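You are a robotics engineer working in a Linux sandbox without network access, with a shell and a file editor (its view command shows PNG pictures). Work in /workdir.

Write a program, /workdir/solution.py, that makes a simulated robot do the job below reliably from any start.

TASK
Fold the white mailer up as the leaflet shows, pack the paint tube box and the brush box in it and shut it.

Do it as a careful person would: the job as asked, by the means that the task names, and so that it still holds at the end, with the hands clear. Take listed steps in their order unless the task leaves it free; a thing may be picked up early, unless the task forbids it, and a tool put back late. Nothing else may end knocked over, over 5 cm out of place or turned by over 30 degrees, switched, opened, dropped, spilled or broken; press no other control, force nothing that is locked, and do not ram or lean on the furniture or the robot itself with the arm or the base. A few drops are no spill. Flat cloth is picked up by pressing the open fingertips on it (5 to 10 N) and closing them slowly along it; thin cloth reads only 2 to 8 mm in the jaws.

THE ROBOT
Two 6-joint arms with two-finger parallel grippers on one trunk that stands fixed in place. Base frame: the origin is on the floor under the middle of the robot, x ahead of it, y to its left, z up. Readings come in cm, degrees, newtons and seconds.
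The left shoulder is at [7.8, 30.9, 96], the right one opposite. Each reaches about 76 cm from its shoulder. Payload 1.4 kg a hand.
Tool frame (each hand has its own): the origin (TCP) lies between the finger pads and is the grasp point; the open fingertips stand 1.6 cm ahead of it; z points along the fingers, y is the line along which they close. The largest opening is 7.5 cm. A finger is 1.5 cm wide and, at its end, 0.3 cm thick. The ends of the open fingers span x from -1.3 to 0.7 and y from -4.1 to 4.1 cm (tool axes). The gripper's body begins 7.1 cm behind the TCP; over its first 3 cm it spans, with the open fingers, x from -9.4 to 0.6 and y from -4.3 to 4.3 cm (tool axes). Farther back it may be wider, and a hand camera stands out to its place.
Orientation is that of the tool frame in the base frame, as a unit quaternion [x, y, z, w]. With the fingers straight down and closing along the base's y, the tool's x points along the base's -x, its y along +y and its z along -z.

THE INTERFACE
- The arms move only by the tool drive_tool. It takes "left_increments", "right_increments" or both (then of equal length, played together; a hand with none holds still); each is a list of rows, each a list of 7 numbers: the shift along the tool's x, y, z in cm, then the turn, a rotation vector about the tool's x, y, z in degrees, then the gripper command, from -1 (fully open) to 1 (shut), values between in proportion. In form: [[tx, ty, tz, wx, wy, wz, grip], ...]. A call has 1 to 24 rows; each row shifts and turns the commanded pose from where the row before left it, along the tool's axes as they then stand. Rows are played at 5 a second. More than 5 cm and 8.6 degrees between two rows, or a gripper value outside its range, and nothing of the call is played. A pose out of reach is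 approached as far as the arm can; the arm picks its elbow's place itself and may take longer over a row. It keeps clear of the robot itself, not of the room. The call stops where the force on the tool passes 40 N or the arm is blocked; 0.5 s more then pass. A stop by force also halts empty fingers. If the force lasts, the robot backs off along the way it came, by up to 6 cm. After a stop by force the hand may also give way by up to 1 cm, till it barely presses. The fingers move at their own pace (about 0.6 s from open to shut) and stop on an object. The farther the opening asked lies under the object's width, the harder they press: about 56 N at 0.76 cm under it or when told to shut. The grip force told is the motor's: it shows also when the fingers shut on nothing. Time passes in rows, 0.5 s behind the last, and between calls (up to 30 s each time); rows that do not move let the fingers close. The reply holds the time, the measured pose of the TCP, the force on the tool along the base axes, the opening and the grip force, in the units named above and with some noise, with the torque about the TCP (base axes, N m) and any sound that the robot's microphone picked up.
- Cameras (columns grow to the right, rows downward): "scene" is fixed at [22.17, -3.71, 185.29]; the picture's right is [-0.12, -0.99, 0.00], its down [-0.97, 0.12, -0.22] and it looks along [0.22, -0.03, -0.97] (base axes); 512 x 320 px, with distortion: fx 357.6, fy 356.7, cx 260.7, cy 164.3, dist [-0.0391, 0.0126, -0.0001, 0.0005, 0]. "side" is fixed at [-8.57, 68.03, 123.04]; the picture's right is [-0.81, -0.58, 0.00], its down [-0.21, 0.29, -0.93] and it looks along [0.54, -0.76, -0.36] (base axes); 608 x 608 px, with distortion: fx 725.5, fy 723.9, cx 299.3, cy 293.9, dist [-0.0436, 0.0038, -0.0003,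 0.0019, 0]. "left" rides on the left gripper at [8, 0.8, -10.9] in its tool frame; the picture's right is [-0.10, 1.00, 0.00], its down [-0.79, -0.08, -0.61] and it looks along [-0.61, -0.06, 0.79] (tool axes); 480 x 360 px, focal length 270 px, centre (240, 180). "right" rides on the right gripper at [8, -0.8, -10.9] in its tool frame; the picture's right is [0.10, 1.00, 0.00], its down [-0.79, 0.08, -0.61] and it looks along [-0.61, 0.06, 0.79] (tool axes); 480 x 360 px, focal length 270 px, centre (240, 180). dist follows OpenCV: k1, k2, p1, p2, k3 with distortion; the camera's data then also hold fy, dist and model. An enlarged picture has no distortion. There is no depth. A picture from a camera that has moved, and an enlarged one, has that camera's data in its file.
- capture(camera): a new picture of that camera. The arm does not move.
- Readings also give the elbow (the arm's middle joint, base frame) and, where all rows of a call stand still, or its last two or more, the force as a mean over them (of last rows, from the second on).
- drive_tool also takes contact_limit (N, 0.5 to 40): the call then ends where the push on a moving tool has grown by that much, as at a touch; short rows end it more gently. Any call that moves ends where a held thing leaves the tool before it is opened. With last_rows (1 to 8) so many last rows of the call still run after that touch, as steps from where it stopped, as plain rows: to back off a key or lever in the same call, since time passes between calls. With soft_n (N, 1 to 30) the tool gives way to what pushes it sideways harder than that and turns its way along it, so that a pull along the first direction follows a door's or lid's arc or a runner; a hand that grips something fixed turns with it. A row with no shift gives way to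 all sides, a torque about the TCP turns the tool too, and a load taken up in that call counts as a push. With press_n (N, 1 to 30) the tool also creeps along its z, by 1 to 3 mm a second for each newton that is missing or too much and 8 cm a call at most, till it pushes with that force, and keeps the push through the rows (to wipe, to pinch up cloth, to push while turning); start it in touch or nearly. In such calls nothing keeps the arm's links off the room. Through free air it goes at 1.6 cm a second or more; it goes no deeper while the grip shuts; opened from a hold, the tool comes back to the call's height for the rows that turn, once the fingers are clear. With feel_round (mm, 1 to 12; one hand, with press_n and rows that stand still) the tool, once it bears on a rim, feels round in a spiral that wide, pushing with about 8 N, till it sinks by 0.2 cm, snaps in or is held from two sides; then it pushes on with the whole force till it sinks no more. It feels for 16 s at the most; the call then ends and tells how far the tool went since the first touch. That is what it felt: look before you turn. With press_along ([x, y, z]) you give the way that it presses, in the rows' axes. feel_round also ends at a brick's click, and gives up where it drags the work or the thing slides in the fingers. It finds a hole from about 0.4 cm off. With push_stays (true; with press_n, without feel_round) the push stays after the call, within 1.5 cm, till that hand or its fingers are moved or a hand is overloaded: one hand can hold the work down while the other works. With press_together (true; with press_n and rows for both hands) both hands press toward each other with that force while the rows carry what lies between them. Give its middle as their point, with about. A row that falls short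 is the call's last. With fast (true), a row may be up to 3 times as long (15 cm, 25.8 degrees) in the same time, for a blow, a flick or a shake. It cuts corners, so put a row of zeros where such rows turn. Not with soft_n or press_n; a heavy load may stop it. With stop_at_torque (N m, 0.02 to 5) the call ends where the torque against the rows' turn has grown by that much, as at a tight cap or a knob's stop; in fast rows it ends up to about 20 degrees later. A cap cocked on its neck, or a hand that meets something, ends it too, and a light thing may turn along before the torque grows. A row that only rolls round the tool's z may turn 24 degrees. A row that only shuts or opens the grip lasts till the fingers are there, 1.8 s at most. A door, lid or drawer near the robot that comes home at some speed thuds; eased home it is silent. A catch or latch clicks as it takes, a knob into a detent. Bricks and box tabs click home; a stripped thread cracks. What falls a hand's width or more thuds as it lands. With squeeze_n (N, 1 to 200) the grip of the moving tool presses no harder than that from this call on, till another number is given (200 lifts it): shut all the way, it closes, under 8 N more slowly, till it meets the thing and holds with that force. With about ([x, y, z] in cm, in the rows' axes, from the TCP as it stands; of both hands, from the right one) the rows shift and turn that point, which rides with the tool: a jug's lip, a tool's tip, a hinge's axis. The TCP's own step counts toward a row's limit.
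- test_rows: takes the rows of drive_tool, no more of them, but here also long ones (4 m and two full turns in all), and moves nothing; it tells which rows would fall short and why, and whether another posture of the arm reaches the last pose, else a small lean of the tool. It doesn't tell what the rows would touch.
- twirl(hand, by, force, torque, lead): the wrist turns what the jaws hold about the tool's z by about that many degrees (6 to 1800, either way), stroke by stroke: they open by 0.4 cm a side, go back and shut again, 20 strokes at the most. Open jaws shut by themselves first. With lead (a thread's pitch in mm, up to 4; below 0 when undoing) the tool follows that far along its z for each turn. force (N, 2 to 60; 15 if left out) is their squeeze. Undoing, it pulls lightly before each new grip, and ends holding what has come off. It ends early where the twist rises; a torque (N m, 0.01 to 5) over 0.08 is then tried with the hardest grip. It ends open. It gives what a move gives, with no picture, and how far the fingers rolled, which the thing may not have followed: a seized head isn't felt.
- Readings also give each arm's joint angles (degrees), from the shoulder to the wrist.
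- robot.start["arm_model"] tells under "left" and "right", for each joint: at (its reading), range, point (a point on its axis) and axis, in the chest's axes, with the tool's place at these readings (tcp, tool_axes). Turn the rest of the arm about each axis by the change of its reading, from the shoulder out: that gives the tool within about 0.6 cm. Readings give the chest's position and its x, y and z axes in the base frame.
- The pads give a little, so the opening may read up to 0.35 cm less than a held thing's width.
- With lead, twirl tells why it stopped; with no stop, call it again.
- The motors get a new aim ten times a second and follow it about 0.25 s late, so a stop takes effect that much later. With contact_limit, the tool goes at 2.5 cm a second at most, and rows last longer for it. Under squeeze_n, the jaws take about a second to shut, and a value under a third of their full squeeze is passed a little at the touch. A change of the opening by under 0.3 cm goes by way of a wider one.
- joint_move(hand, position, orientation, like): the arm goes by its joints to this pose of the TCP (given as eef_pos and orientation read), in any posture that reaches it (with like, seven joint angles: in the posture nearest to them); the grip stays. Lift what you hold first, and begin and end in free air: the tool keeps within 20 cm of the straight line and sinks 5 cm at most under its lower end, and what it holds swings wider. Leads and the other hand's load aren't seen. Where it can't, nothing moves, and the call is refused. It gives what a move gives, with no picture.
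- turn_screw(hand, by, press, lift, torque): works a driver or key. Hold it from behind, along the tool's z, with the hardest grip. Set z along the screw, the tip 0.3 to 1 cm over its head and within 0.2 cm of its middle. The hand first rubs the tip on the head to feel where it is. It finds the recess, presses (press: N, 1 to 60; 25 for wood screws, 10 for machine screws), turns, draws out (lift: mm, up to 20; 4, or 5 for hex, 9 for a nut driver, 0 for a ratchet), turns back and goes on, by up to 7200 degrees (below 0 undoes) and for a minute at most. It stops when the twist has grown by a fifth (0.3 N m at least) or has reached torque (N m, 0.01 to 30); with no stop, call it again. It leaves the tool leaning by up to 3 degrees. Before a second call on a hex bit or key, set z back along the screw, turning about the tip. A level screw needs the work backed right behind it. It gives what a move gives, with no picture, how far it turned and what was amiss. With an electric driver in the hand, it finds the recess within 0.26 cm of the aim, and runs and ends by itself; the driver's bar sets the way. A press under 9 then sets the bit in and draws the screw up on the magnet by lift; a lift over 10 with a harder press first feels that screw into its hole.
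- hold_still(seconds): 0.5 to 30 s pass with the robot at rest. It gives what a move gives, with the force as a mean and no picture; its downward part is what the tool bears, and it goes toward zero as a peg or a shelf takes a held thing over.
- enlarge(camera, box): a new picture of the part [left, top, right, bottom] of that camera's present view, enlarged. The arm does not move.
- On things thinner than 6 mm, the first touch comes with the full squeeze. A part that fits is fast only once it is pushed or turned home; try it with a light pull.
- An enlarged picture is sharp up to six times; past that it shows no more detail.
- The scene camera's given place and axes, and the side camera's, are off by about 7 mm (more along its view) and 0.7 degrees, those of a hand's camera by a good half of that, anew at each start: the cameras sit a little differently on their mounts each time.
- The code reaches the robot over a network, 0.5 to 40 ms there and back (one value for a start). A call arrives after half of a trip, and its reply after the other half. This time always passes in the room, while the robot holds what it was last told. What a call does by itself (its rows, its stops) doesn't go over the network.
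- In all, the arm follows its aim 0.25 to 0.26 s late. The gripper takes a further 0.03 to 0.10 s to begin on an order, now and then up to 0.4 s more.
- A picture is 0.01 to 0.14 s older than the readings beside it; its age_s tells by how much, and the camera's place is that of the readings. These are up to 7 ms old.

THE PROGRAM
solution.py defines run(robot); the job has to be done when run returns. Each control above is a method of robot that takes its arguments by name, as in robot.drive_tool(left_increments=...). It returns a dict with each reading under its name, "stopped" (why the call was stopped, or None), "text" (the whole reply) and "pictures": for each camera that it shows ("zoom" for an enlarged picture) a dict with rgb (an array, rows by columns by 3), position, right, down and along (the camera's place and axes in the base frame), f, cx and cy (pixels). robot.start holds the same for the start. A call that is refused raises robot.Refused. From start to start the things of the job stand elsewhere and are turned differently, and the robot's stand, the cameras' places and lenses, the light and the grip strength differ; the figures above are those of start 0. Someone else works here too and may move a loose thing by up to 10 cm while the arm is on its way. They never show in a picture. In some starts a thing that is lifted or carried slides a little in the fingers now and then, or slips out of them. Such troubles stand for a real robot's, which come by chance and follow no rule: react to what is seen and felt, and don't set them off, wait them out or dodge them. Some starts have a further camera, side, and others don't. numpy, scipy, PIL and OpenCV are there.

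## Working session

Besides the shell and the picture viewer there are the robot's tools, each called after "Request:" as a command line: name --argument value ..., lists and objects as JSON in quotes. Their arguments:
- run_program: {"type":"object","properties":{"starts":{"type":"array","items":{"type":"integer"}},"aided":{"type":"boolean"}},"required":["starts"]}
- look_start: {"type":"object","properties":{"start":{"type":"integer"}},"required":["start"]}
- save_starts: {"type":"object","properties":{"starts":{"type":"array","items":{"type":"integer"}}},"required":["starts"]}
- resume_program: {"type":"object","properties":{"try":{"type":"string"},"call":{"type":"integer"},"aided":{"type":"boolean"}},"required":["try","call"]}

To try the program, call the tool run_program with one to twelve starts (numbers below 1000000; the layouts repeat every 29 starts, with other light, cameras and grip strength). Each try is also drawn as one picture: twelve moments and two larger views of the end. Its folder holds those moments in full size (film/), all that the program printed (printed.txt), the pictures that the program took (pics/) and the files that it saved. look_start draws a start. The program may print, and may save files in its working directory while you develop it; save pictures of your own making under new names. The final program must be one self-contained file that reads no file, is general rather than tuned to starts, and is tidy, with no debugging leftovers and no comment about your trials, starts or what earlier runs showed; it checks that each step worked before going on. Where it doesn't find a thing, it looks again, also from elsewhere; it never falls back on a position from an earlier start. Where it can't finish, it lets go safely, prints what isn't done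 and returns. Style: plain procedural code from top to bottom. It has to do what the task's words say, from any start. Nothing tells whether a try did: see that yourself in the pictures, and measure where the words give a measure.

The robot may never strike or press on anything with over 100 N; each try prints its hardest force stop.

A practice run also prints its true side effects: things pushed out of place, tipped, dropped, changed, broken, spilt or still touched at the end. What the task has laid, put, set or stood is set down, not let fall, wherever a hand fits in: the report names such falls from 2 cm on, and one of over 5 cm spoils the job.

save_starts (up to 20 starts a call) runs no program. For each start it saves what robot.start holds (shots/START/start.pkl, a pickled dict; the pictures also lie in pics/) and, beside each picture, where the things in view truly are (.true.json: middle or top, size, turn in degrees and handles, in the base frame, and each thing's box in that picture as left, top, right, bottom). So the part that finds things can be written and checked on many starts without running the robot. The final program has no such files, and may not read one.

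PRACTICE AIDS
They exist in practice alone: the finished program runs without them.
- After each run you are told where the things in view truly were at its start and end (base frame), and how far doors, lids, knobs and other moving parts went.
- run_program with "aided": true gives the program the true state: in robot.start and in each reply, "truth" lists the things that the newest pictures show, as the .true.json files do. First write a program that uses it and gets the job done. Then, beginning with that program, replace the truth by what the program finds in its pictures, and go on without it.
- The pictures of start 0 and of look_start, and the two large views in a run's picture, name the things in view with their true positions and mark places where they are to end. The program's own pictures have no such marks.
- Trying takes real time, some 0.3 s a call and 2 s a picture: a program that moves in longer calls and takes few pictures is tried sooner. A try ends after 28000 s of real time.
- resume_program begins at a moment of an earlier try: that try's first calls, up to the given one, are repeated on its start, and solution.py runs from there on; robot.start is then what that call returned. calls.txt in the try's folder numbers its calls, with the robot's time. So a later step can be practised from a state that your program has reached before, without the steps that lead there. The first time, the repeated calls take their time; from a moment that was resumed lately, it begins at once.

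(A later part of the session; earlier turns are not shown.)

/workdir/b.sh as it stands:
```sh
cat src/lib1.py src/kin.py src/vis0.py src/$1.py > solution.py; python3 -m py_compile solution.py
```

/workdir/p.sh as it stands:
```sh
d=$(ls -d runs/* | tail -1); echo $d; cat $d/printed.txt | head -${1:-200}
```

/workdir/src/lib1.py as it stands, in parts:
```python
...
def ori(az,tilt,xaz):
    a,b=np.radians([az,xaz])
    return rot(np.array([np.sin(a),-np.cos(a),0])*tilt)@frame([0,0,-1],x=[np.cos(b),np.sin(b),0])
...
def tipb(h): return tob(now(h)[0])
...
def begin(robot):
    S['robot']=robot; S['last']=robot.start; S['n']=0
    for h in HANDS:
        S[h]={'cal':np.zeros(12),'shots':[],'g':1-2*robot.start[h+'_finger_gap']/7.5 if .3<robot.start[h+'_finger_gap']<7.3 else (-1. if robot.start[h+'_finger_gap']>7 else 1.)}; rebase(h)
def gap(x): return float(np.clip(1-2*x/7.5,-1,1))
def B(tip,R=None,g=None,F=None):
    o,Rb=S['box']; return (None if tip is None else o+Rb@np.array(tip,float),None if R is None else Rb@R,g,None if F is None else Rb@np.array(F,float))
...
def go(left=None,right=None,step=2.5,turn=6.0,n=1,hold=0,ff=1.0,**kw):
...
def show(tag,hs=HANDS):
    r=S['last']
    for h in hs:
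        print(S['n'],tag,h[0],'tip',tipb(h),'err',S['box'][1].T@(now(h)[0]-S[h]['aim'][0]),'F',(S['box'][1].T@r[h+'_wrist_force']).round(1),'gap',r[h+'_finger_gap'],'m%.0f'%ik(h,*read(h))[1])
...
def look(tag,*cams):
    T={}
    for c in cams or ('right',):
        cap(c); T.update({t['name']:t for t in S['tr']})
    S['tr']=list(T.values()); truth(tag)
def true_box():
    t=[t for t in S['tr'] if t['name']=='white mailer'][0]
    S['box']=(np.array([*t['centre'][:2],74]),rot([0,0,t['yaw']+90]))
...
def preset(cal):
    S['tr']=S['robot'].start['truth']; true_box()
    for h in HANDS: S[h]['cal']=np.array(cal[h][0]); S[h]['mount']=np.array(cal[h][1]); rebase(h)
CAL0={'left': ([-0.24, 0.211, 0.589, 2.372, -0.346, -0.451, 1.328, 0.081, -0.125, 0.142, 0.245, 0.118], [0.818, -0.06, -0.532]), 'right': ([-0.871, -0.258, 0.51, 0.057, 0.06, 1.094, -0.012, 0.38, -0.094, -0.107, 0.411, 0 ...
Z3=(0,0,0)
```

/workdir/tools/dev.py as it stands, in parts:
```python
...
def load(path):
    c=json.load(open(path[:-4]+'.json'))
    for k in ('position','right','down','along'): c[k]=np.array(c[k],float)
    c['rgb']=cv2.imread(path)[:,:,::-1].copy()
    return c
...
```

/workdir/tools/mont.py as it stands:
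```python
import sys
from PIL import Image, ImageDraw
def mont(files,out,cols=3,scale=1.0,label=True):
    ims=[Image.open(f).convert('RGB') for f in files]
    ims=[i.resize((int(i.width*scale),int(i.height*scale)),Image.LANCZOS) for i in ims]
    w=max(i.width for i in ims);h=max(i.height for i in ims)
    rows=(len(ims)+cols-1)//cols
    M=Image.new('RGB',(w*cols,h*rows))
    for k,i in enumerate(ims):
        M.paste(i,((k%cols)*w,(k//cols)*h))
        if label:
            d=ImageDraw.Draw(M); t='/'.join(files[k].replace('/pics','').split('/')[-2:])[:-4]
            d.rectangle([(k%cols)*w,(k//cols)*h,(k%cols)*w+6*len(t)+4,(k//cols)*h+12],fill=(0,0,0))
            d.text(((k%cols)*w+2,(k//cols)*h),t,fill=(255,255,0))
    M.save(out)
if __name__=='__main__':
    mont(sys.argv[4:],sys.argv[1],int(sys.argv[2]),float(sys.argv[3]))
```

View /workdir/start0/pics/000_scene.png

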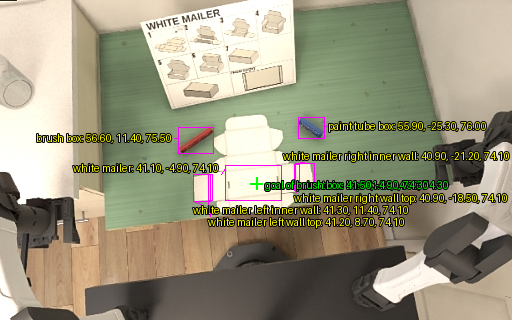

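View /workdir/start0/pics/000_side.png

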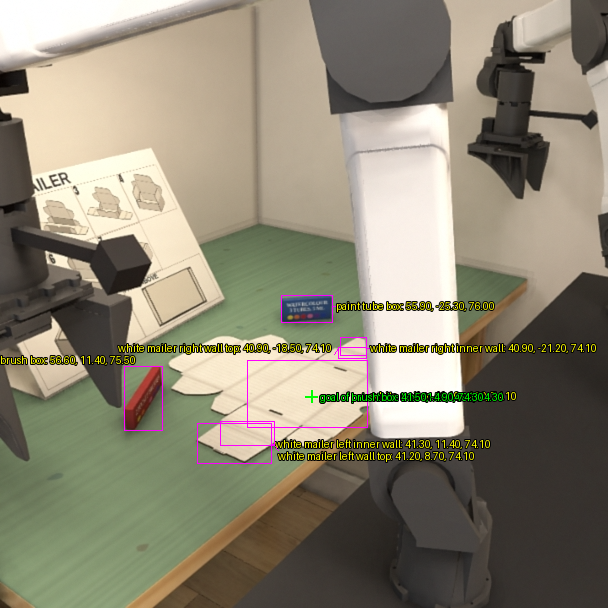

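```bash
cd /workdir && ls v runs runs/015* runs/015*/pics | head -120; sh p.sh 40; cat start0/pics/000_scene.json; ls shots/0/pics; python3 -c "
import json
print(json.dumps(json.load(open('shots/0/pics/000_scene.true.json')))[:6000])"
```

```text
runs:
001_start0
003_start0
004_start0
005_start0
006_start0
007_start0
008_start0
009_start0
010_start0
010_start5
011_start0
012_start0
013_start0
014_start0
015_start0

runs/015_start0:
calls.txt
film
film.png
pics
printed.txt
solution.py

runs/015_start0/pics:
000_left.json
000_left.png
000_right.json
000_right.png
000_scene.json
000_scene.png
000_side.json
000_side.png
009_right.json
009_right.png
011_right.json
011_right.png
013_right.json
013_right.png
016_right.json
016_right.png
019_right.json
019_right.png
022_right.json
022_right.png
024_right.json
024_right.png
026_right.json
026_right.png
029_right.json
029_right.png
031_right.json
031_right.png
033_right.json
033_right.png
036_right.json
036_right.png
038_right.json
038_right.png
040_right.json
040_right.png
043_right.json
043_right.png
046_right.json
046_right.png
049_right.json
049_right.png
052_right.json
052_right.png

v:
a.png
an1.pkl
b.png
c.png
runs/015_start0
[  2.47 -17.9    2.69]
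7 lift Rin=1 Rout=0 Rtop=1 [([41.1, -4.9, 74.1], -91.0, 0)]
[  2.45 -17.01   5.09]
9 lift Rin=1 Rout=0 Rtop=1 [([41.1, -4.9, 74.1], -91.0, 0)]
[  2.3  -15.92   6.64]
11 lift Rin=1 Rout=0 Rtop=1 [([41.1, -4.9, 74.1], -91.0, 0)]
13 free Rin=1 Rout=0 Rtop=1 [([41.1, -4.9, 74.1], -91.0, 0)]
14 low r tip [ -0.06 -21.06   0.54] err [-0.06 -0.06  0.04] F [-0.5  0.3  0.1] gap 0.0 m47
15 under r tip [  0.67 -18.6    0.15] err [ 0.67 -3.6  -0.35] F [ -0.9 -12.5   7.8] gap 0.0 m54
16 under  [([41.1, -4.8, 74.1], -91.0, 0)]
17 arc r tip [  0.94 -16.7    0.89] err [ 0.94 -5.57 -2.09] F [  0.7 -14.6   1.6] gap 0.0 m58
18 arc 45 Rbe=0 Rin=4 Rtop=3 [([41.1, -3.0, 74.1], -90.0, 0)]
20 free Rbe=0 [([41.1, -3.0, 74.1], -90.0, 0)]
21 arc r tip [  1.04 -16.27   1.99] err [ 1.04 -5.97 -1.62] F [ -0.4 -16.9   3.8] gap 0.0 m57
22 arc 60 Rbe=0 Rin=11 Rtop=8 [([41.2, -2.9, 74.1], -90.0, 0)]
24 free  [([41.2, -2.9, 74.1], -90.0, 0)]
25 arc r tip [-0.03 -8.7   3.88] err [-0.03 -0.4  -0.27] F [ 2.2 -0.3 -0.4] gap 0.0 m50
26 arc 90  [([41.2, -2.9, 74.1], -90.0, 0)]
28 free  [([41.2, -2.9, 74.1], -90.0, 0)]
29 arc r tip [-0.11 -6.28  3.72] err [-0.11  0.02  0.11] F [-0.8 -0.6  0.6] gap 0.0 m49
30 arc 120  [([41.2, -3.0, 74.1], -90.0, 0)]
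32 free  [([41.2, -3.0, 74.1], -90.0, 0)]
33 arc r tip [-0.34 -4.95  2.12] err [-0.34 -0.11 -0.03] F [-1.6 -0.3 -0.6] gap 0.0 m49
34 arc 150  [([41.2, -3.0, 74.1], -90.0, 0)]
36 free  [([41.2, -3.0, 74.1], -90.0, 0)]
37 later  [([41.1, -3.1, 74.1], -90.0, 0)]
38 later  [([41.1, -3.1, 74.1], -90.0, 0)]
39 later  [([41.1, -3.2, 74.1], -90.0, 0)]
{"position": [22.17, -3.71, 185.29], "right": [-0.1237, -0.9923, 0.0], "down": [-0.9672, 0.1206, -0.2238], "along": [0.2221, -0.0277, -0.9746], "f": 357.6, "cx": 260.7, "cy": 164.3, "fy": 356.7, "dist": [-0.0391, 0.0126, -0.0001, 0.0005, 0], "model": "radial", "age_s": 0.089}000_left.json
000_left.png
000_left.true.json
000_right.json
000_right.png
000_right.true.json
000_scene.json
000_scene.png
000_scene.true.json
000_side.json
000_side.png
000_side.true.json
{"time_s": 0.0, "things": [{"name": "white mailer", "centre": [41.1, -4.9, 74.1], "size": [16.6, 8.8, 0.3], "yaw": -91.0, "tilt": 0, "foot_top_z": [74.0, 74.3], "box": [225, 165, 281, 200]}, {"name": "paint tube box", "centre": [55.9, -25.3, 76.0], "size": [8.5, 4.0, 1.2], "yaw": -133.0, "tilt": 90, "foot_top_z": [74.0, 78.0], "box": [298, 117, 324, 138]}, {"name": "white mailer inside", "top": [41.5, -4.9, 74.3], "size": [12.2, 6.1], "yaw": -91.0}, {"name": "brush box", "centre": [56.6, 11.4, 75.5], "size": [12.0, 3.0, 1.2], "yaw": -61.0, "tilt": 90, "foot_top_z": [74.0, 77.0], "box": [178, 127, 213, 153]}, {"name": "white mailer right inner wall", "centre": [40.9, -21.2, 74.1], "handles": [[40.9, -22.8, 74.1]], "moves": "turns", "axis": [-1.0, 0.01, 0.0], "pivot": [40.9, -18.8, 74.1], "now": 0.0, "shut_open": [90.0, 0.0], "box": [295, 163, 314, 189]}, {"name": "white mailer left inner wall", "centre": [41.3, 11.4, 74.1], "handles": [[41.3, 13.0, 74.1]], "moves": "turns", "axis":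 [1.0, -0.01, 0.0], "pivot": [41.2, 9.0, 74.1], "now": -0.0, "shut_open": [90.0, 0.0], "box": [193, 174, 210, 201]}, {"name": "white mailer left wall top", "centre": [41.2, 8.7, 74.1], "moves": "turns", "axis": [1.0, -0.01, 0.0], "pivot": [41.2, 8.4, 74.1], "now": -0.0, "shut_open": [90.0, 0.0], "box": [208, 174, 212, 200]}, {"name": "white mailer right wall top", "centre": [40.9, -18.5, 74.1], "moves": "turns", "axis": [-1.0, 0.01, 0.0], "pivot": [40.9, -18.1, 74.1], "now": -0.0, "shut_open": [90.0, 0.0], "box": [294, 164, 299, 190]}]}
```

```bash
cd /workdir && cat > src/e3.py <<'EOF'
def run(robot):
    begin(robot); preset(CAL0)
    RL=ori(-90,35,180); RR=ori(0,10,-90); G=4; d=np.array([np.cos(np.radians(10)),0,np.sin(np.radians(10))])*G/2; low=.04
    go(left=[B([1,6,8],RL,1),B([1,6,1])],right=B(d+[-10,-4,8],RR,gap(G)))
    go(left=[B([1,6,.3]),B(None,F=[0,0,-8])],step=.3,n=2)
    def arc(r,a,up=0): a=np.radians(a); return np.array([-4.4-r*np.cos(a),-4,.15+r*np.sin(a)+up])
    def push(a,fr,ft): a=np.radians(a); return [fr*np.cos(a)+ft*np.sin(a),0,-fr*np.sin(a)+ft*np.cos(a)]
    go(right=[B(d+[-9.9,-4,2],RR,F=Z3),B(d+[-9.7,-4,.6])])
    go(right=[B(d+[-9.6,-4,low]),B(None,F=[0,0,-1.])],step=.3,n=2)
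    go(right=B(d+[-9.27,-4,low],F=[3,0,-.7]),n=4); print(tipb(R_)-d); look('touch')
    for a0,a1 in ((0,12),(12,30),(30,50)):
        go(right=[B(d+arc(4.87,a,low-.15),F=push(a,3*(1-a/90),.3)) for a in np.linspace(a0,a1,6)]); print(tipb(R_)-d); look('lift')
    go(right=B(d+arc(4.3,50),F=Z3),n=3); look('slid')
    go(right=B(d+arc(4.3,8),gap(7))); look('free')
    go(right=B(None,g=gap(G)))
    for a in (70,90,110,130,150,165):
        go(right=[B(d+arc(4,b)+[0,0,max(0,b-90)*.003]) for b in np.linspace(10,a,8)]); show('arc',[R_]); look('arc %d'%a)
        go(right=[B(d+arc(4,b)) for b in np.linspace(a,max(8,a-75),8)]); look('free')
    for i in range(3):
        robot.hold_still(seconds=10); look('later')
EOF
sed -i 's/go(right=B(d+arc(4.3,8),gap(7)))/go(right=B(d+arc(4.3,8),None,gap(5)))/' src/e3.py; sh b.sh e3
```

```text
(no output)
```

Request:
run_program --starts '[0]' --aided true

```text
start 0: the program ran to its end; ended at 79 s after 47 calls; force stops 0; side effects: mailer is still touched; picture: runs/016_start0/film.png
truly, at the start (base frame, cm): white mailer middle [41.1, -4.9, 74.1], turned -91.0 degrees; paint tube box middle [55.9, -25.3, 76.0], turned -133.0 degrees; white mailer inside top [41.5, -4.9, 74.3], turned -91.0 degrees; brush box middle [56.6, 11.4, 75.5], turned -61.0 degrees; white mailer right inner wall middle [40.9, -21.2, 74.1], turned to 0.0 degrees (shut 90.0, open 0.0); white mailer left inner wall middle [41.3, 11.4, 74.1], turned to -0.0 degrees (shut 90.0, open 0.0); white mailer left wall top middle [41.2, 8.7, 74.1], turned to -0.0 degrees (shut 90.0, open 0.0); white mailer right wall top middle [40.9, -18.5, 74.1], turned to -0.0 degrees (shut 90.0, open 0.0)
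truly, at the end (base frame, cm): white mailer middle [41.3, -4.9, 74.1], turned -89.0 degrees; paint tube box middle [55.9, -25.3, 76.0], turned -133.0 degrees; white mailer inside top [41.7, -4.9, 74.3], turned -89.0 degrees; brush box middle [56.6, 11.4, 75.5], turned -61.0 degrees; white mailer left outer wall middle [41.1, 5.9, 74.2], turned to 0.0 degrees (shut 90.0, open 0.0); white mailer left back ear middle [47.8, 5.0, 74.2], turned to 0.0 degrees (shut 90.0, open 0.0); white mailer left wall top middle [41.1, 8.6, 74.2], turned to -0.0 degrees (shut 90.0, open 0.0); white mailer front wall middle [34.5, -5.0, 74.2], turned to 1.0 degrees (shut 90.0, open 0.0); white mailer left front ear middle [34.5, 4.8, 74.2], turned to 0.0 degrees (shut 90.0, open 0.0); white mailer right front ear middle [34.7, -14.9, 74.2], turned to -0.0 degrees (shut 90.0, open 0.0); white mailer back wall middle [48.1, -4.9, 74.1], turned to 0.0 degrees (shut 90.0, open 0.0); white mailer right outer wall middle [41.4, -15.7, 74.2], turned to -0.0 degrees (shut 90.0, open 0.0); white mailer left inner wall middle [41.1, 11.3, 74.2], turned to -0.0 degrees (shut 90.0, open 0.0); white mailer right wall top middle [41.5, -18.5, 74.2], turned to -0.0 degrees (shut 90.0, open 0.0); white mailer left lid wing middle [54.7, 4.1, 74.1], turned to 0.0 degrees (shut 90.0, open 0.0); white mailer right back ear middle [48.1, -14.7, 74.2], turned to -0.0 degrees (shut 90.0, open 0.0)
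truly, parts that move: white mailer right inner wall turns from 90 (shut) to 0 (open) degrees: 0 at the start, 0 to 0 on the way, -0 at the end; white mailer left inner wall turns from 90 (shut) to 0 (open) degrees: -0 at the start, -0 to -0 on the way, -0 at the end; white mailer left wall top turns from 90 (shut) to 0 (open) degrees: -0 at the start, -0 to -0 on the way, -0 at the end; white mailer right wall top turns from 90 (shut) to 0 (open) degrees: -0 at the start, -0 to -0 on the way, -0 at the end; white mailer left outer wall turns from 90 (shut) to 0 (open) degrees: -0 at the start, -0 to -0 on the way, 0 at the end; white mailer left back ear turns from 90 (shut) to 0 (open) degrees: 0 at the start, 0 to 0 on the way, 0 at the end; white mailer left front ear turns from 90 (shut) to 0 (open) degrees: -0 at the start, -0 to -0 on the way, 0 at the end; white mailer back wall turns from 90 (shut) to 0 (open) degrees: -0 at the start, -0 to -0 on the way, 0 at the end
[-9.03 -4.05 -0.01]
6 touch  [([41.1, -4.9, 74.1], -91.0, 0)]
[-8.1  -3.71  1.39]
8 lift front=1 [([41.3, -4.9, 74.1], -89.0, 0)]
[-7.53 -3.56  2.75]
10 lift front=1 [([41.3, -4.9, 74.1], -89.0, 0)]
[-7.05 -3.85  3.78]
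12 lift front=1 [([41.3, -4.9, 74.1], -89.0, 0)]
14 slid front=1 [([41.3, -4.9, 74.1], -89.0, 0)]
16 free front=1 [([41.3, -4.9, 74.1], -89.0, 0)]
18 arc r tip [-3.73 -3.91  4.35] err [0.07 0.09 0.09] F [-0.7 -0.8  0.4] gap 4.02 m56
19 arc 70 front=1 [([41.3, -4.9, 74.1], -89.0, 0)]
21 free front=1 [([41.3, -4.9, 74.1], -89.0, 0)]
22 arc r tip [-2.55 -3.9   4.51] err [-0.12  0.1   0.01] F [-0.8 -0.8 -0.1] gap 4.02 m53
23 arc 90 front=1 [([41.3, -4.9, 74.1], -89.0, 0)]
25 free front=1 [([41.3, -4.9, 74.1], -89.0, 0)]
26 arc r tip [-1.16 -4.08  4.28] err [-0.1  -0.08 -0.03] F [-1.1 -0.4 -0.3] gap 4.02 m53
27 arc 110 front=1 [([41.3, -4.9, 74.1], -89.0, 0)]
29 free front=1 [([41.3, -4.9, 74.1], -89.0, 0)]
30 arc r tip [ 0.31 -3.9   3.75] err [0.17 0.1  0.06] F [-1.  -0.9 -0.2] gap 4.02 m53
31 arc 130 front=1 [([41.3, -4.9, 74.1], -89.0, 0)]
33 free front=1 [([41.3, -4.9, 74.1], -89.0, 0)]
34 arc r tip [ 0.91 -3.98  2.69] err [-0.13  0.02  0.01] F [-1.9 -1.6  0. ] gap 4.02 m54
35 arc 150 front=1 [([41.3, -4.9, 74.1], -89.0, 0)]
37 free front=1 [([41.3, -4.9, 74.1], -89.0, 0)]
38 arc r tip [ 1.6  -3.84  1.82] err [0.16 0.16 0.07] F [ 0.3 -0.2  0.6] gap 4.02 m55
39 arc 165 front=1 [([41.3, -4.9, 74.1], -89.0, 0)]
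41 free front=1 [([41.3, -4.9, 74.1], -89.0, 0)]
42 later front=1 [([41.3, -4.9, 74.1], -89.0, 0)]
43 later front=1 [([41.3, -4.9, 74.1], -89.0, 0)]
44 later front=1 [([41.3, -4.9, 74.1], -89.0, 0)]
```

```bash
cd /workdir && ls runs/016_start0/pics/*.png | head -12; python3 tools/mont.py v/a.png 2 1.3 $(ls runs/016_start0/pics/0*_right.png | sed -n 2,3p)
```

```text
runs/016_start0/pics/000_left.png
runs/016_start0/pics/000_right.png
runs/016_start0/pics/000_scene.png
runs/016_start0/pics/000_side.png
runs/016_start0/pics/008_right.png
runs/016_start0/pics/010_right.png
runs/016_start0/pics/012_right.png
runs/016_start0/pics/015_right.png
runs/016_start0/pics/017_right.png
runs/016_start0/pics/019_right.png
runs/016_start0/pics/023_right.png
runs/016_start0/pics/025_right.png
```

View /workdir/v/a.png

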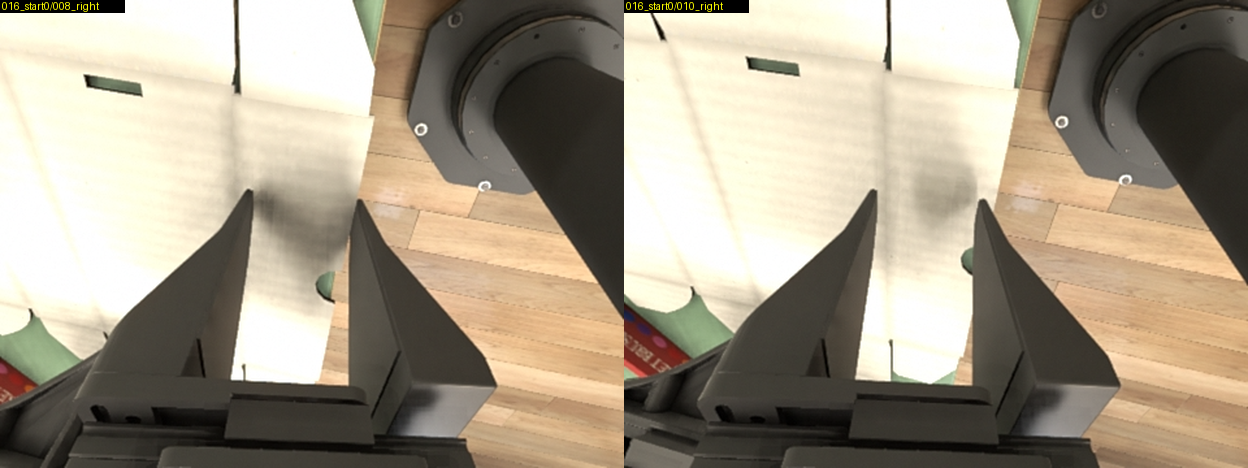

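```bash
cd /workdir && cat > src/e3.py <<'EOF'
def run(robot):
    begin(robot); preset(CAL0)
    RL=ori(-90,35,180); LE=15; RR=ori(0,LE,-90); G=4; d=np.array([np.cos(np.radians(LE)),0,np.sin(np.radians(LE))])*G/2; low=.04
    go(left=[B([1,3,8],RL,1),B([1,3,1])],right=B(d+[-12,-4,8],RR,gap(G)))
    go(left=[B([1,3,.3]),B(None,F=[0,0,-5])],step=.3,n=2)
    go(left=[B([-2,3,.3])],step=.5); show('drag',[L_]); look('drag'); true_box()
    def arc(r,a,up=0): a=np.radians(a); return np.array([-4.4-r*np.cos(a),-4,.15+r*np.sin(a)+up])
    go(right=[B(d+[-10.3,-4,2],RR,F=Z3),B(d+[-10.3,-4,-1.5])]); go(right=B(d+[-8.8,-4,-1.5]),step=.5); show('in',[R_]); look('in')
    for a in (0,10,20,30):
        go(right=[B(d+arc(4,a))],step=.5); show('arc',[R_]); look('arc %d'%a)
    go(right=[B(d+arc(4,0))],step=.5); look('free')
    for a in (50,70,90,110,130,150,165):
        go(right=[B(d+arc(4,b)+[0,0,max(0,b-90)*.003]) for b in np.linspace(5,a,8)]); show('arc',[R_]); look('arc %d'%a)
        go(right=[B(d+arc(4,b)) for b in np.linspace(a,max(3,a-75),8)]); look('free')
    for i in range(3):
        robot.hold_still(seconds=10); look('later')
EOF
sh b.sh e3
```

```text
(no output)
```

Request:
run_program --starts '[0]' --aided true

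```text
start 0: the program ran to its end; ended at 81 s after 51 calls; force stops 0; side effects: mailer is still touched; picture: runs/017_start0/film.png
truly, at the start (base frame, cm): white mailer middle [41.1, -4.9, 74.1], turned -91.0 degrees; paint tube box middle [55.9, -25.3, 76.0], turned -133.0 degrees; white mailer inside top [41.5, -4.9, 74.3], turned -91.0 degrees; brush box middle [56.6, 11.4, 75.5], turned -61.0 degrees; white mailer right inner wall middle [40.9, -21.2, 74.1], turned to 0.0 degrees (shut 90.0, open 0.0); white mailer left inner wall middle [41.3, 11.4, 74.1], turned to -0.0 degrees (shut 90.0, open 0.0); white mailer left wall top middle [41.2, 8.7, 74.1], turned to -0.0 degrees (shut 90.0, open 0.0); white mailer right wall top middle [40.9, -18.5, 74.1], turned to -0.0 degrees (shut 90.0, open 0.0)
truly, at the end (base frame, cm): white mailer middle [39.5, -4.8, 74.1], turned -89.0 degrees; paint tube box middle [55.9, -25.3, 76.0], turned -133.0 degrees; white mailer inside top [39.9, -4.8, 74.3], turned -89.0 degrees; brush box middle [56.6, 11.4, 75.5], turned -61.0 degrees; white mailer left outer wall middle [39.3, 6.0, 74.1], turned to 0.0 degrees (shut 90.0, open 0.0); white mailer back wall middle [46.4, -4.7, 74.1], turned to 0.0 degrees (shut 90.0, open 0.0); white mailer front wall middle [32.7, -4.9, 74.2], turned to 0.0 degrees (shut 90.0, open 0.0); white mailer left back ear middle [46.0, 5.1, 74.2], turned to 0.0 degrees (shut 90.0, open 0.0); white mailer right front ear middle [33.0, -14.8, 74.2], turned to 0.5 degrees (shut 90.0, open 0.0); white mailer right outer wall middle [39.7, -15.6, 74.2], turned to 0.1 degrees (shut 90.0, open 0.0); white mailer left front ear middle [32.7, 4.9, 74.2], turned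 to 0.1 degrees (shut 90.0, open 0.0); white mailer left wall top middle [39.3, 8.8, 74.2], turned to -0.0 degrees (shut 90.0, open 0.0); white mailer right wall top middle [39.7, -18.4, 74.2], turned to -0.0 degrees (shut 90.0, open 0.0); white mailer left inner wall middle [39.2, 11.5, 74.2], turned to -0.0 degrees (shut 90.0, open 0.0); white mailer right back ear middle [46.3, -14.6, 74.2], turned to 0.1 degrees (shut 90.0, open 0.0); white mailer lid middle [53.0, -4.6, 74.2], turned to -0.0 degrees (shut 90.0, open 0.0)
truly, parts that move: white mailer right inner wall turns from 90 (shut) to 0 (open) degrees: 0 at the start, 0 to 0 on the way, -0 at the end; white mailer left inner wall turns from 90 (shut) to 0 (open) degrees: -0 at the start, -0 to -0 on the way, -0 at the end; white mailer left wall top turns from 90 (shut) to 0 (open) degrees: -0 at the start, -0 to -0 on the way, -0 at the end; white mailer right wall top turns from 90 (shut) to 0 (open) degrees: -0 at the start, -0 to -0 on the way, -0 at the end; white mailer back wall turns from 90 (shut) to 0 (open) degrees: -0 at the start, -0 to -0 on the way, 0 at the end; white mailer left outer wall turns from 90 (shut) to 0 (open) degrees: -0 at the start, -0 to -0 on the way, 0 at the end; white mailer left back ear turns from 90 (shut) to 0 (open) degrees: 0 at the start, 0 to 0 on the way, 0 at the end; white mailer front wall turns from 90 (shut) to 0 (open) degrees: 0 at the start, -0.1 to 3.6 on the way, 0 at the end
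3 drag l tip [-0.77  3.21  0.31] err [1.23 0.21 0.01] F [ 2.9 -0.5  2.4] gap 0.01 m60
4 drag  [([39.8, -4.8, 74.1], -90.0, 0)]
6 in r tip [-8.37 -4.1  -0.07] err [-1.5  -0.1   0.91] F [-8.2  0.7 12.3] gap 3.93 m54
7 in Rfe=1 [([39.7, -4.8, 74.1], -90.0, 0)]
8 arc r tip [-7.09 -4.14  0.33] err [-0.62 -0.14 -0.34] F [-1.   0.  -0.9] gap 4.03 m55
9 arc 0 front=1 Rfe=1 [([39.8, -4.8, 74.1], -90.0, 0)]
10 arc r tip [-7.16 -4.22  0.94] err [-0.75 -0.22 -0.43] F [-0.4 -0.5 -1.3] gap 4.03 m55
11 arc 10 front=4 Rfe=1 [([39.8, -4.8, 74.1], -89.0, 0)]
12 arc r tip [-6.38 -3.73  2.05] err [-0.15  0.27  0.02] F [ 0.1 -0.5 -0.2] gap 4.01 m55
13 arc 20 front=1 Rfe=1 [([39.8, -4.8, 74.1], -89.0, 0)]
14 arc r tip [-6.02 -3.8   2.66] err [-0.09  0.2  -0.01] F [-0.4  1.  -0.3] gap 4.01 m56
15 arc 30 front=1 Rfe=1 [([39.8, -4.8, 74.1], -89.0, 0)]
17 free Rfe=1 [([39.8, -4.8, 74.1], -89.0, 0)]
18 arc r tip [-5.03 -3.92  3.76] err [0.01 0.08 0.02] F [ 0.2 -0.1 -1.4] gap 4.01 m59
19 arc 50 Rfe=1 [([39.8, -4.8, 74.1], -89.0, 0)]
21 free Rfe=1 [([39.7, -4.8, 74.1], -89.0, 0)]
22 arc r tip [-3.89 -3.97  4.46] err [-0.06  0.03  0.04] F [-0.7 -0.4 -0.4] gap 4.01 m61
23 arc 70 Rfe=1 [([39.7, -4.8, 74.1], -89.0, 0)]
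25 free Rfe=1 [([39.7, -4.8, 74.1], -89.0, 0)]
26 arc r tip [-2.42 -4.01  4.67] err [ 0.05 -0.01  0.  ] F [-0.6 -0.3 -0.2] gap 4.01 m61
27 arc 90 Rfe=1 [([39.7, -4.8, 74.1], -89.0, 0)]
29 free Rfe=1 [([39.7, -4.8, 74.1], -89.0, 0)]
30 arc r tip [-1.12 -3.95  4.53] err [-0.02  0.05  0.05] F [-0.6 -2.1 -0.1] gap 4.01 m60
31 arc 110 Rfe=1 [([39.7, -4.8, 74.1], -89.0, 0)]
33 free Rfe=1 [([39.7, -4.8, 74.1], -89.0, 0)]
34 arc r tip [ 0.19 -3.72  3.91] err [0.08 0.28 0.06] F [-2.  -1.2  0.9] gap 4.01 m60
35 arc 130 Rfe=1 [([39.6, -4.8, 74.1], -89.0, 0)]
37 free Rfe=1 [([39.6, -4.8, 74.1], -89.0, 0)]
38 arc r tip [ 1.18 -3.97  2.97] err [0.19 0.03 0.12] F [-1.7 -0.7  0.6] gap 4.01 m61
39 arc 150 Rfe=1 [([39.6, -4.8, 74.1], -89.0, 0)]
41 free Rfe=1 [([39.6, -4.8, 74.1], -89.0, 0)]
42 arc r tip [ 1.68 -4.15  2.5 ] err [ 0.28 -0.15  0.58] F [-2.4 -2.4  2.2] gap 4.01 m63
43 arc 165 Rfe=1 [([39.6, -4.8, 74.1], -89.0, 0)]
45 free Rfe=0 [([39.6, -4.8, 74.1], -89.0, 0)]
46 later Rfe=0 [([39.5, -4.8, 74.1], -89.0, 0)]
47 later Rfe=0 [([39.5, -4.8, 74.1], -89.0, 0)]
48 later Rfe=0 [([39.5, -4.8, 74.1], -89.0, 0)]
```

```bash
cd /workdir && cat > src/e3.py <<'EOF'
def run(robot):
    begin(robot); preset(CAL0)
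    RL=ori(-90,35,180); LE=25; RR=ori(0,LE,-90); d=np.zeros(3)
    go(left=[B([1,3,8],RL,1),B([1,3,1])],right=B(d+[-12,-4,8],RR,1))
    go(left=[B([1,3,.3]),B(None,F=[0,0,-5])],step=.3,n=2)
    go(left=[B([-2.2,3,.3],F=[-2.5,0,-5]),B(None,F=[0,0,-5])],step=.5,n=2); show('drag',[L_]); look('drag'); true_box()
    def arc(r,a,up=0): a=np.radians(a); return np.array([-4.4-r*np.cos(a),-4,.15+r*np.sin(a)+up])
    go(right=[B(d+[-10.3,-4,2],RR,F=Z3),B(d+[-10.3,-4,-1.5])]); go(right=B(d+[-8.1,-4,-1.5]),step=.5); show('in',[R_]); look('in')
    for a in (0,10,20,30):
        go(right=[B(d+arc(3.7,a))],step=.5); show('arc',[R_]); look('arc %d'%a)
    go(right=[B(d+arc(4,-5))],step=.5); look('free')
    for a in (50,70,90,110,130,150):
        go(right=[B(d+arc(3.7,b)+[0,0,max(0,b-90)*.003]) for b in np.linspace(0,a,8)]); show('arc',[R_]); look('arc %d'%a)
        go(right=[B(d+arc(3.7,b)) for b in np.linspace(a,max(0,a-85),8)]); look('free')
    for i in range(3):
        robot.hold_still(seconds=10); look('later')
EOF
sh b.sh e3
```

```text
(no output)
```

Request:
run_program --starts '[0]' --aided true

```text
start 0: the program ran to its end; ended at 77 s after 47 calls; force stops 0; side effects: mailer is still touched; picture: runs/018_start0/film.png
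truly, at the start (base frame, cm): white mailer middle [41.1, -4.9, 74.1], turned -91.0 degrees; paint tube box middle [55.9, -25.3, 76.0], turned -133.0 degrees; white mailer inside top [41.5, -4.9, 74.3], turned -91.0 degrees; brush box middle [56.6, 11.4, 75.5], turned -61.0 degrees; white mailer right inner wall middle [40.9, -21.2, 74.1], turned to 0.0 degrees (shut 90.0, open 0.0); white mailer left inner wall middle [41.3, 11.4, 74.1], turned to -0.0 degrees (shut 90.0, open 0.0); white mailer left wall top middle [41.2, 8.7, 74.1], turned to -0.0 degrees (shut 90.0, open 0.0); white mailer right wall top middle [40.9, -18.5, 74.1], turned to -0.0 degrees (shut 90.0, open 0.0)
truly, at the end (base frame, cm): white mailer middle [38.9, -5.0, 74.1], turned -87.0 degrees; paint tube box middle [55.9, -25.3, 76.0], turned -133.0 degrees; white mailer inside top [39.3, -5.0, 74.3], turned -87.0 degrees; brush box middle [56.6, 11.4, 75.5], turned -61.0 degrees; white mailer front wall middle [32.1, -5.4, 74.1], turned to -0.0 degrees (shut 90.0, open 0.0); white mailer left outer wall middle [38.3, 5.8, 74.1], turned to 0.0 degrees (shut 90.0, open 0.0); white mailer back wall middle [45.8, -4.6, 74.2], turned to 0.1 degrees (shut 90.0, open 0.0); white mailer right front ear middle [32.8, -15.2, 74.2], turned to 0.2 degrees (shut 90.0, open 0.0); white mailer left back ear middle [45.0, 5.2, 74.2], turned to 0.1 degrees (shut 90.0, open 0.0); white mailer left front ear middle [31.7, 4.4, 74.2], turned to 0.0 degrees (shut 90.0, open 0.0); white mailer left wall top middle [38.1, 8.6, 74.2], turned to -0.0 degrees (shut 90.0, open 0.0); white mailer right outer wall middle [39.5, -15.8, 74.2], turned to 0.1 degrees (shut 90.0, open 0.0); white mailer left inner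 wall middle [38.0, 11.3, 74.2], turned to -0.0 degrees (shut 90.0, open 0.0); white mailer right wall top middle [39.7, -18.6, 74.2], turned to -0.0 degrees (shut 90.0, open 0.0); white mailer lid middle [52.4, -4.2, 74.2], turned to -0.0 degrees (shut 90.0, open 0.0); white mailer left lid wing middle [51.9, 4.7, 74.2], turned to 0.0 degrees (shut 90.0, open 0.0)
truly, parts that move: white mailer right inner wall turns from 90 (shut) to 0 (open) degrees: 0 at the start, 0 to 0 on the way, -0 at the end; white mailer left inner wall turns from 90 (shut) to 0 (open) degrees: -0 at the start, -0 to -0 on the way, -0 at the end; white mailer left wall top turns from 90 (shut) to 0 (open) degrees: -0 at the start, -0 to -0 on the way, -0 at the end; white mailer right wall top turns from 90 (shut) to 0 (open) degrees: -0 at the start, -0 to -0 on the way, -0 at the end; white mailer back wall turns from 90 (shut) to 0 (open) degrees: -0 at the start, -0 to 0.1 on the way, 0.1 at the end; white mailer left outer wall turns from 90 (shut) to 0 (open) degrees: -0 at the start, -0 to -0 on the way, 0 at the end; white mailer left back ear turns from 90 (shut) to 0 (open) degrees: 0 at the start, 0 to 0.1 on the way, 0.1 at the end; white mailer front wall turns from 90 (shut) to 0 (open) degrees: 0 at the start, -0.6 to 4.9 on the way, -0 at the end
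3 drag l tip [-2.09  3.26  0.24] err [ 0.11  0.26 -0.06] F [1.  0.3 3.5] gap 0.01 m59
4 drag  [([38.6, -4.9, 74.1], -89.0, 0)]
6 in r tip [-8.8  -4.11 -1.82] err [-0.7  -0.11 -0.32] F [-2.7 -1.1  0.8] gap 0.02 m42
7 in  [([38.7, -4.9, 74.1], -88.0, 0)]
8 arc r tip [-8.83 -4.32 -0.37] err [-0.73 -0.32 -0.52] F [-1.5  0.3 -2.9] gap 0.02 m42
9 arc 0 front=5 [([38.8, -5.0, 74.2], -88.0, 0)]
10 arc r tip [-8.87 -4.39  0.16] err [-0.82 -0.39 -0.63] F [-0.2 -0.6 -2. ] gap 0.02 m42
11 arc 10 front=5 [([38.8, -5.0, 74.2], -87.0, 0)]
12 arc r tip [-8.53 -4.18  1.16] err [-0.65 -0.18 -0.26] F [ 0.   0.7 -1.7] gap 0.02 m43
13 arc 20 front=1 [([38.9, -5.0, 74.1], -87.0, 0)]
14 arc r tip [-7.71 -3.67  1.95] err [-0.11  0.33 -0.05] F [ 0.2  0.9 -1. ] gap 0.02 m44
15 arc 30 front=1 [([38.9, -5.0, 74.1], -87.0, 0)]
17 free front=-1 [([38.9, -5.0, 74.2], -87.0, 0)]
18 arc r tip [-6.72 -3.84  3.01] err [0.06 0.16 0.02] F [-1.1  0.8 -0.4] gap 0.02 m45
19 arc 50  [([38.9, -5.0, 74.1], -87.0, 0)]
21 free  [([38.9, -5.0, 74.2], -87.0, 0)]
22 arc r tip [-5.71 -3.95  3.57] err [-0.05  0.05 -0.06] F [ 0.4  0.1 -0.7] gap 0.02 m46
23 arc 70  [([38.9, -5.0, 74.1], -87.0, 0)]
25 free  [([38.9, -5.0, 74.2], -87.0, 0)]
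26 arc r tip [-4.29 -4.03  3.85] err [ 0.11 -0.03  0.  ] F [-0.7 -0.7  0.1] gap 0.02 m49
27 arc 90  [([38.9, -5.0, 74.1], -87.0, 0)]
29 free  [([38.9, -5.0, 74.2], -87.0, 0)]
30 arc r tip [-3.02 -3.84  3.59] err [ 0.11  0.16 -0.09] F [-1.2 -1.   0.4] gap 0.02 m51
31 arc 110  [([38.9, -5.0, 74.1], -87.0, 0)]
33 free  [([38.9, -5.0, 74.1], -87.0, 0)]
34 arc r tip [-2.01 -3.73  3.03] err [ 0.01  0.27 -0.07] F [ 0.1 -0.1 -0.2] gap 0.02 m53
35 arc 130  [([38.9, -5.0, 74.1], -87.0, 0)]
37 free  [([38.9, -5.0, 74.1], -87.0, 0)]
38 arc r tip [-1.14 -3.93  2.08] err [ 0.06  0.07 -0.1 ] F [-1.4 -0.5  0.2] gap 0.02 m54
39 arc 150  [([38.9, -5.0, 74.1], -87.0, 0)]
41 free  [([38.9, -5.0, 74.1], -87.0, 0)]
42 later  [([38.9, -5.0, 74.1], -87.0, 0)]
43 later  [([38.9, -5.0, 74.1], -87.0, 0)]
44 later  [([38.9, -5.0, 74.1], -87.0, 0)]
```

```bash
cd /workdir && cat > src/e3.py <<'EOF'
def run(robot):
    begin(robot); preset(CAL0)
    RL=ori(-90,35,90); LE=45; RR=ori(0,LE,-90); d=np.zeros(3)
    go(left=[B([-1,3,8],RL,gap(4.5)),B([-1,3,1.5])],right=B(d+[-12,-5,8],RR,1))
    go(left=[B([-1,3,.6]),B(None,F=[0,0,-5])],step=.3,n=2)
    go(left=[B([-5,3,.6],F=[-2.5,0,-5]),B(None,F=[0,0,-14])],step=.5,n=2); show('drag',[L_]); look('drag'); true_box()
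    def arc(r,a,up=0): a=np.radians(a); return np.array([-4.4-r*np.cos(a),-5,.15+r*np.sin(a)+up])
    go(right=[B(d+[-10.3,-5,2],RR,F=Z3),B(d+[-10.3,-5,-2])]); go(right=B(d+[-7.4,-5,-2]),step=.5); show('in',[R_]); look('in')
    for a in (0,10,20,30,40):
        go(right=[B(d+arc(3,a))],step=.5); show('arc',[R_]); look('arc %d'%a)
    go(right=[B(d+arc(3.5,-5))],step=.5); look('free')
    for a in (70,90,110,130,150,170):
        go(right=[B(d+arc(3.3,b)+[0,0,max(0,b-90)*.003]) for b in np.linspace(0,a,8)]); show('arc',[R_]); look('arc %d'%a)
        go(right=[B(d+arc(3.5,b)) for b in np.linspace(a,max(0,a-95),8)]); look('free')
    for i in range(3):
        robot.hold_still(seconds=10); look('later')
EOF
sh b.sh e3
```

```text
(no output)
```

Request:
run_program --starts '[0]' --aided true

```text
start 0: the program ran to its end; ended at 78 s after 49 calls; force stops 0; side effects: mailer front is still touched; picture: runs/019_start0/film.png
truly, at the start (base frame, cm): white mailer middle [41.1, -4.9, 74.1], turned -91.0 degrees; paint tube box middle [55.9, -25.3, 76.0], turned -133.0 degrees; white mailer inside top [41.5, -4.9, 74.3], turned -91.0 degrees; brush box middle [56.6, 11.4, 75.5], turned -61.0 degrees; white mailer right inner wall middle [40.9, -21.2, 74.1], turned to 0.0 degrees (shut 90.0, open 0.0); white mailer left inner wall middle [41.3, 11.4, 74.1], turned to -0.0 degrees (shut 90.0, open 0.0); white mailer left wall top middle [41.2, 8.7, 74.1], turned to -0.0 degrees (shut 90.0, open 0.0); white mailer right wall top middle [40.9, -18.5, 74.1], turned to -0.0 degrees (shut 90.0, open 0.0)
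truly, at the end (base frame, cm): white mailer middle [39.7, -4.0, 74.2], turned -86.0 degrees; paint tube box middle [55.9, -25.3, 76.0], turned -133.0 degrees; white mailer inside top [40.1, -3.9, 74.3], turned -86.0 degrees; brush box middle [56.6, 11.4, 75.5], turned -61.0 degrees; white mailer front wall middle [32.9, -4.4, 74.1], turned to 0.0 degrees (shut 90.0, open 0.0); white mailer left outer wall middle [39.0, 6.8, 74.2], turned to 0.2 degrees (shut 90.0, open 0.0); white mailer left front ear middle [32.3, 5.4, 74.2], turned to 0.1 degrees (shut 90.0, open 0.0); white mailer left wall top middle [38.8, 9.6, 74.2], turned to -0.0 degrees (shut 90.0, open 0.0); white mailer back wall middle [46.5, -3.5, 74.2], turned to 0.0 degrees (shut 90.0, open 0.0); white mailer left back ear middle [45.7, 6.3, 74.2], turned to 0.1 degrees (shut 90.0, open 0.0); white mailer right front ear middle [33.6, -14.2, 74.2], turned to 0.0 degrees (shut 90.0, open 0.0); white mailer left inner wall middle [38.6, 12.3, 74.2], turned to -0.0 degrees (shut 90.0, open 0.0); white mailer right outer wall middle [40.4, -14.7, 74.2], turned to 0.3 degrees (shut 90.0, open 0.0); white mailer right wall top middle [40.5, -17.5, 74.2], turned to -0.0 degrees (shut 90.0, open 0.0); white mailer lid middle [53.2, -3.1, 74.2], turned to -0.0 degrees (shut 90.0, open 0.0); white mailer right inner wall middle [40.7, -20.2, 74.2], turned to -0.0 degrees (shut 90.0, open 0.0)
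truly, parts that move: white mailer right inner wall turns from 90 (shut) to 0 (open) degrees: 0 at the start, 0 to 0 on the way, -0 at the end; white mailer left inner wall turns from 90 (shut) to 0 (open) degrees: -0 at the start, -0 to -0 on the way, -0 at the end; white mailer left wall top turns from 90 (shut) to 0 (open) degrees: -0 at the start, -0 to -0 on the way, -0 at the end; white mailer right wall top turns from 90 (shut) to 0 (open) degrees: -0 at the start, -0 to -0 on the way, -0 at the end; white mailer left outer wall turns from 90 (shut) to 0 (open) degrees: -0 at the start, -0 to 0.2 on the way, 0.2 at the end; white mailer front wall turns from 90 (shut) to 0 (open) degrees: 0 at the start, 0 to 0.1 on the way, 0 at the end; white mailer left front ear turns from 90 (shut) to 0 (open) degrees: -0 at the start, -0 to 0.1 on the way, 0.1 at the end; white mailer back wall turns from 90 (shut) to 0 (open) degrees: -0 at the start, -0 to 0.1 on the way, 0 at the end
3 drag l tip [-5.1   3.46  0.37] err [-0.1   0.46 -0.23] F [ 2.3 -1.1 13.6] gap 4.48 m62
4 drag  [([38.9, -4.7, 74.1], -89.0, 0)]
5 TEXT ["right hand out of reach, approached as far as the arm can: row 2 (row 2: the arm would meet the robot's body; short by 0.4 cm and 0.0 degrees)"]
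6 in r tip [-7.49 -5.7   4.02] err [-0.09 -0.7   6.02] F [-1.7 -1.3  1.1] gap 0.02 m32
7 in  [([38.9, -4.7, 74.1], -89.0, 0)]
8 arc r tip [-7.8 -6.2  6.1] err [-0.4  -1.2   5.95] F [ 0.5 -1.  -0.9] gap 0.02 m32
9 arc 0  [([38.9, -4.7, 74.1], -89.0, 0)]
10 arc r tip [-7.76 -6.19  6.61] err [-0.4  -1.19  5.94] F [-0.4  0.   0.3] gap 0.02 m32
11 arc 10  [([38.9, -4.7, 74.1], -89.0, 0)]
12 arc r tip [-7.59 -5.99  7.15] err [-0.37 -0.99  5.98] F [ 0.6  0.1 -0.5] gap 0.02 m33
13 arc 20  [([38.9, -4.7, 74.1], -89.0, 0)]
14 arc r tip [-7.11 -5.57  7.78] err [-0.12 -0.57  6.13] F [-0.4 -0.2 -0.1] gap 0.02 m34
15 arc 30  [([38.9, -4.7, 74.1], -89.0, 0)]
16 arc r tip [-6.68 -5.42  8.28] err [ 0.01 -0.42  6.2 ] F [-0.3  0.6  0.2] gap 0.02 m34
17 arc 40  [([38.9, -4.7, 74.1], -89.0, 0)]
19 free  [([38.9, -4.7, 74.1], -89.0, 0)]
20 arc r tip [-5.5  -5.42  9.43] err [ 0.03 -0.42  6.18] F [-0.4  0.3 -0.8] gap 0.02 m36
21 arc 70  [([38.9, -4.7, 74.1], -89.0, 0)]
23 free  [([38.8, -4.7, 74.1], -89.0, 0)]
24 arc r tip [-4.49 -5.52  9.67] err [-0.09 -0.52  6.22] F [-1.5 -0.5  0.2] gap 0.02 m37
25 arc 90  [([38.8, -4.7, 74.1], -89.0, 0)]
27 free  [([38.8, -4.7, 74.1], -89.0, 0)]
28 arc r tip [-3.51 -5.69  9.28] err [-0.23 -0.69  5.97] F [-0.6 -0.7 -0.5] gap 0.02 m38
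29 arc 110  [([38.8, -4.7, 74.1], -89.0, 0)]
31 free  [([38.8, -4.7, 74.1], -89.0, 0)]
32 arc r tip [-2.79 -5.65  9.22] err [-0.51 -0.65  6.42] F [-6.4 -2.2  4.6] gap 0.02 m38
33 arc 130  [([38.9, -4.7, 74.1], -89.0, 0)]
35 free  [([38.9, -4.7, 74.1], -89.0, 0)]
36 arc r tip [-2.43 -5.58  9.09] err [-0.89 -0.58  7.11] F [-13.   -6.5  13.9] gap 0.02 m39
37 arc 150  [([39.0, -4.5, 74.1], -88.0, 0)]
39 free  [([39.1, -4.5, 74.1], -88.0, 0)]
40 arc r tip [-1.77 -5.42  9.  ] err [-0.62 -0.42  8.04] F [-17.6  -8.5  19.2] gap 0.02 m39
41 arc 170  [([39.6, -4.0, 74.1], -87.0, 0)]
43 free  [([39.7, -3.9, 74.2], -86.0, 0)]
44 later  [([39.7, -4.0, 74.2], -86.0, 0)]
45 later  [([39.7, -4.0, 74.2], -86.0, 0)]
46 later  [([39.7, -4.0, 74.2], -86.0, 0)]
```

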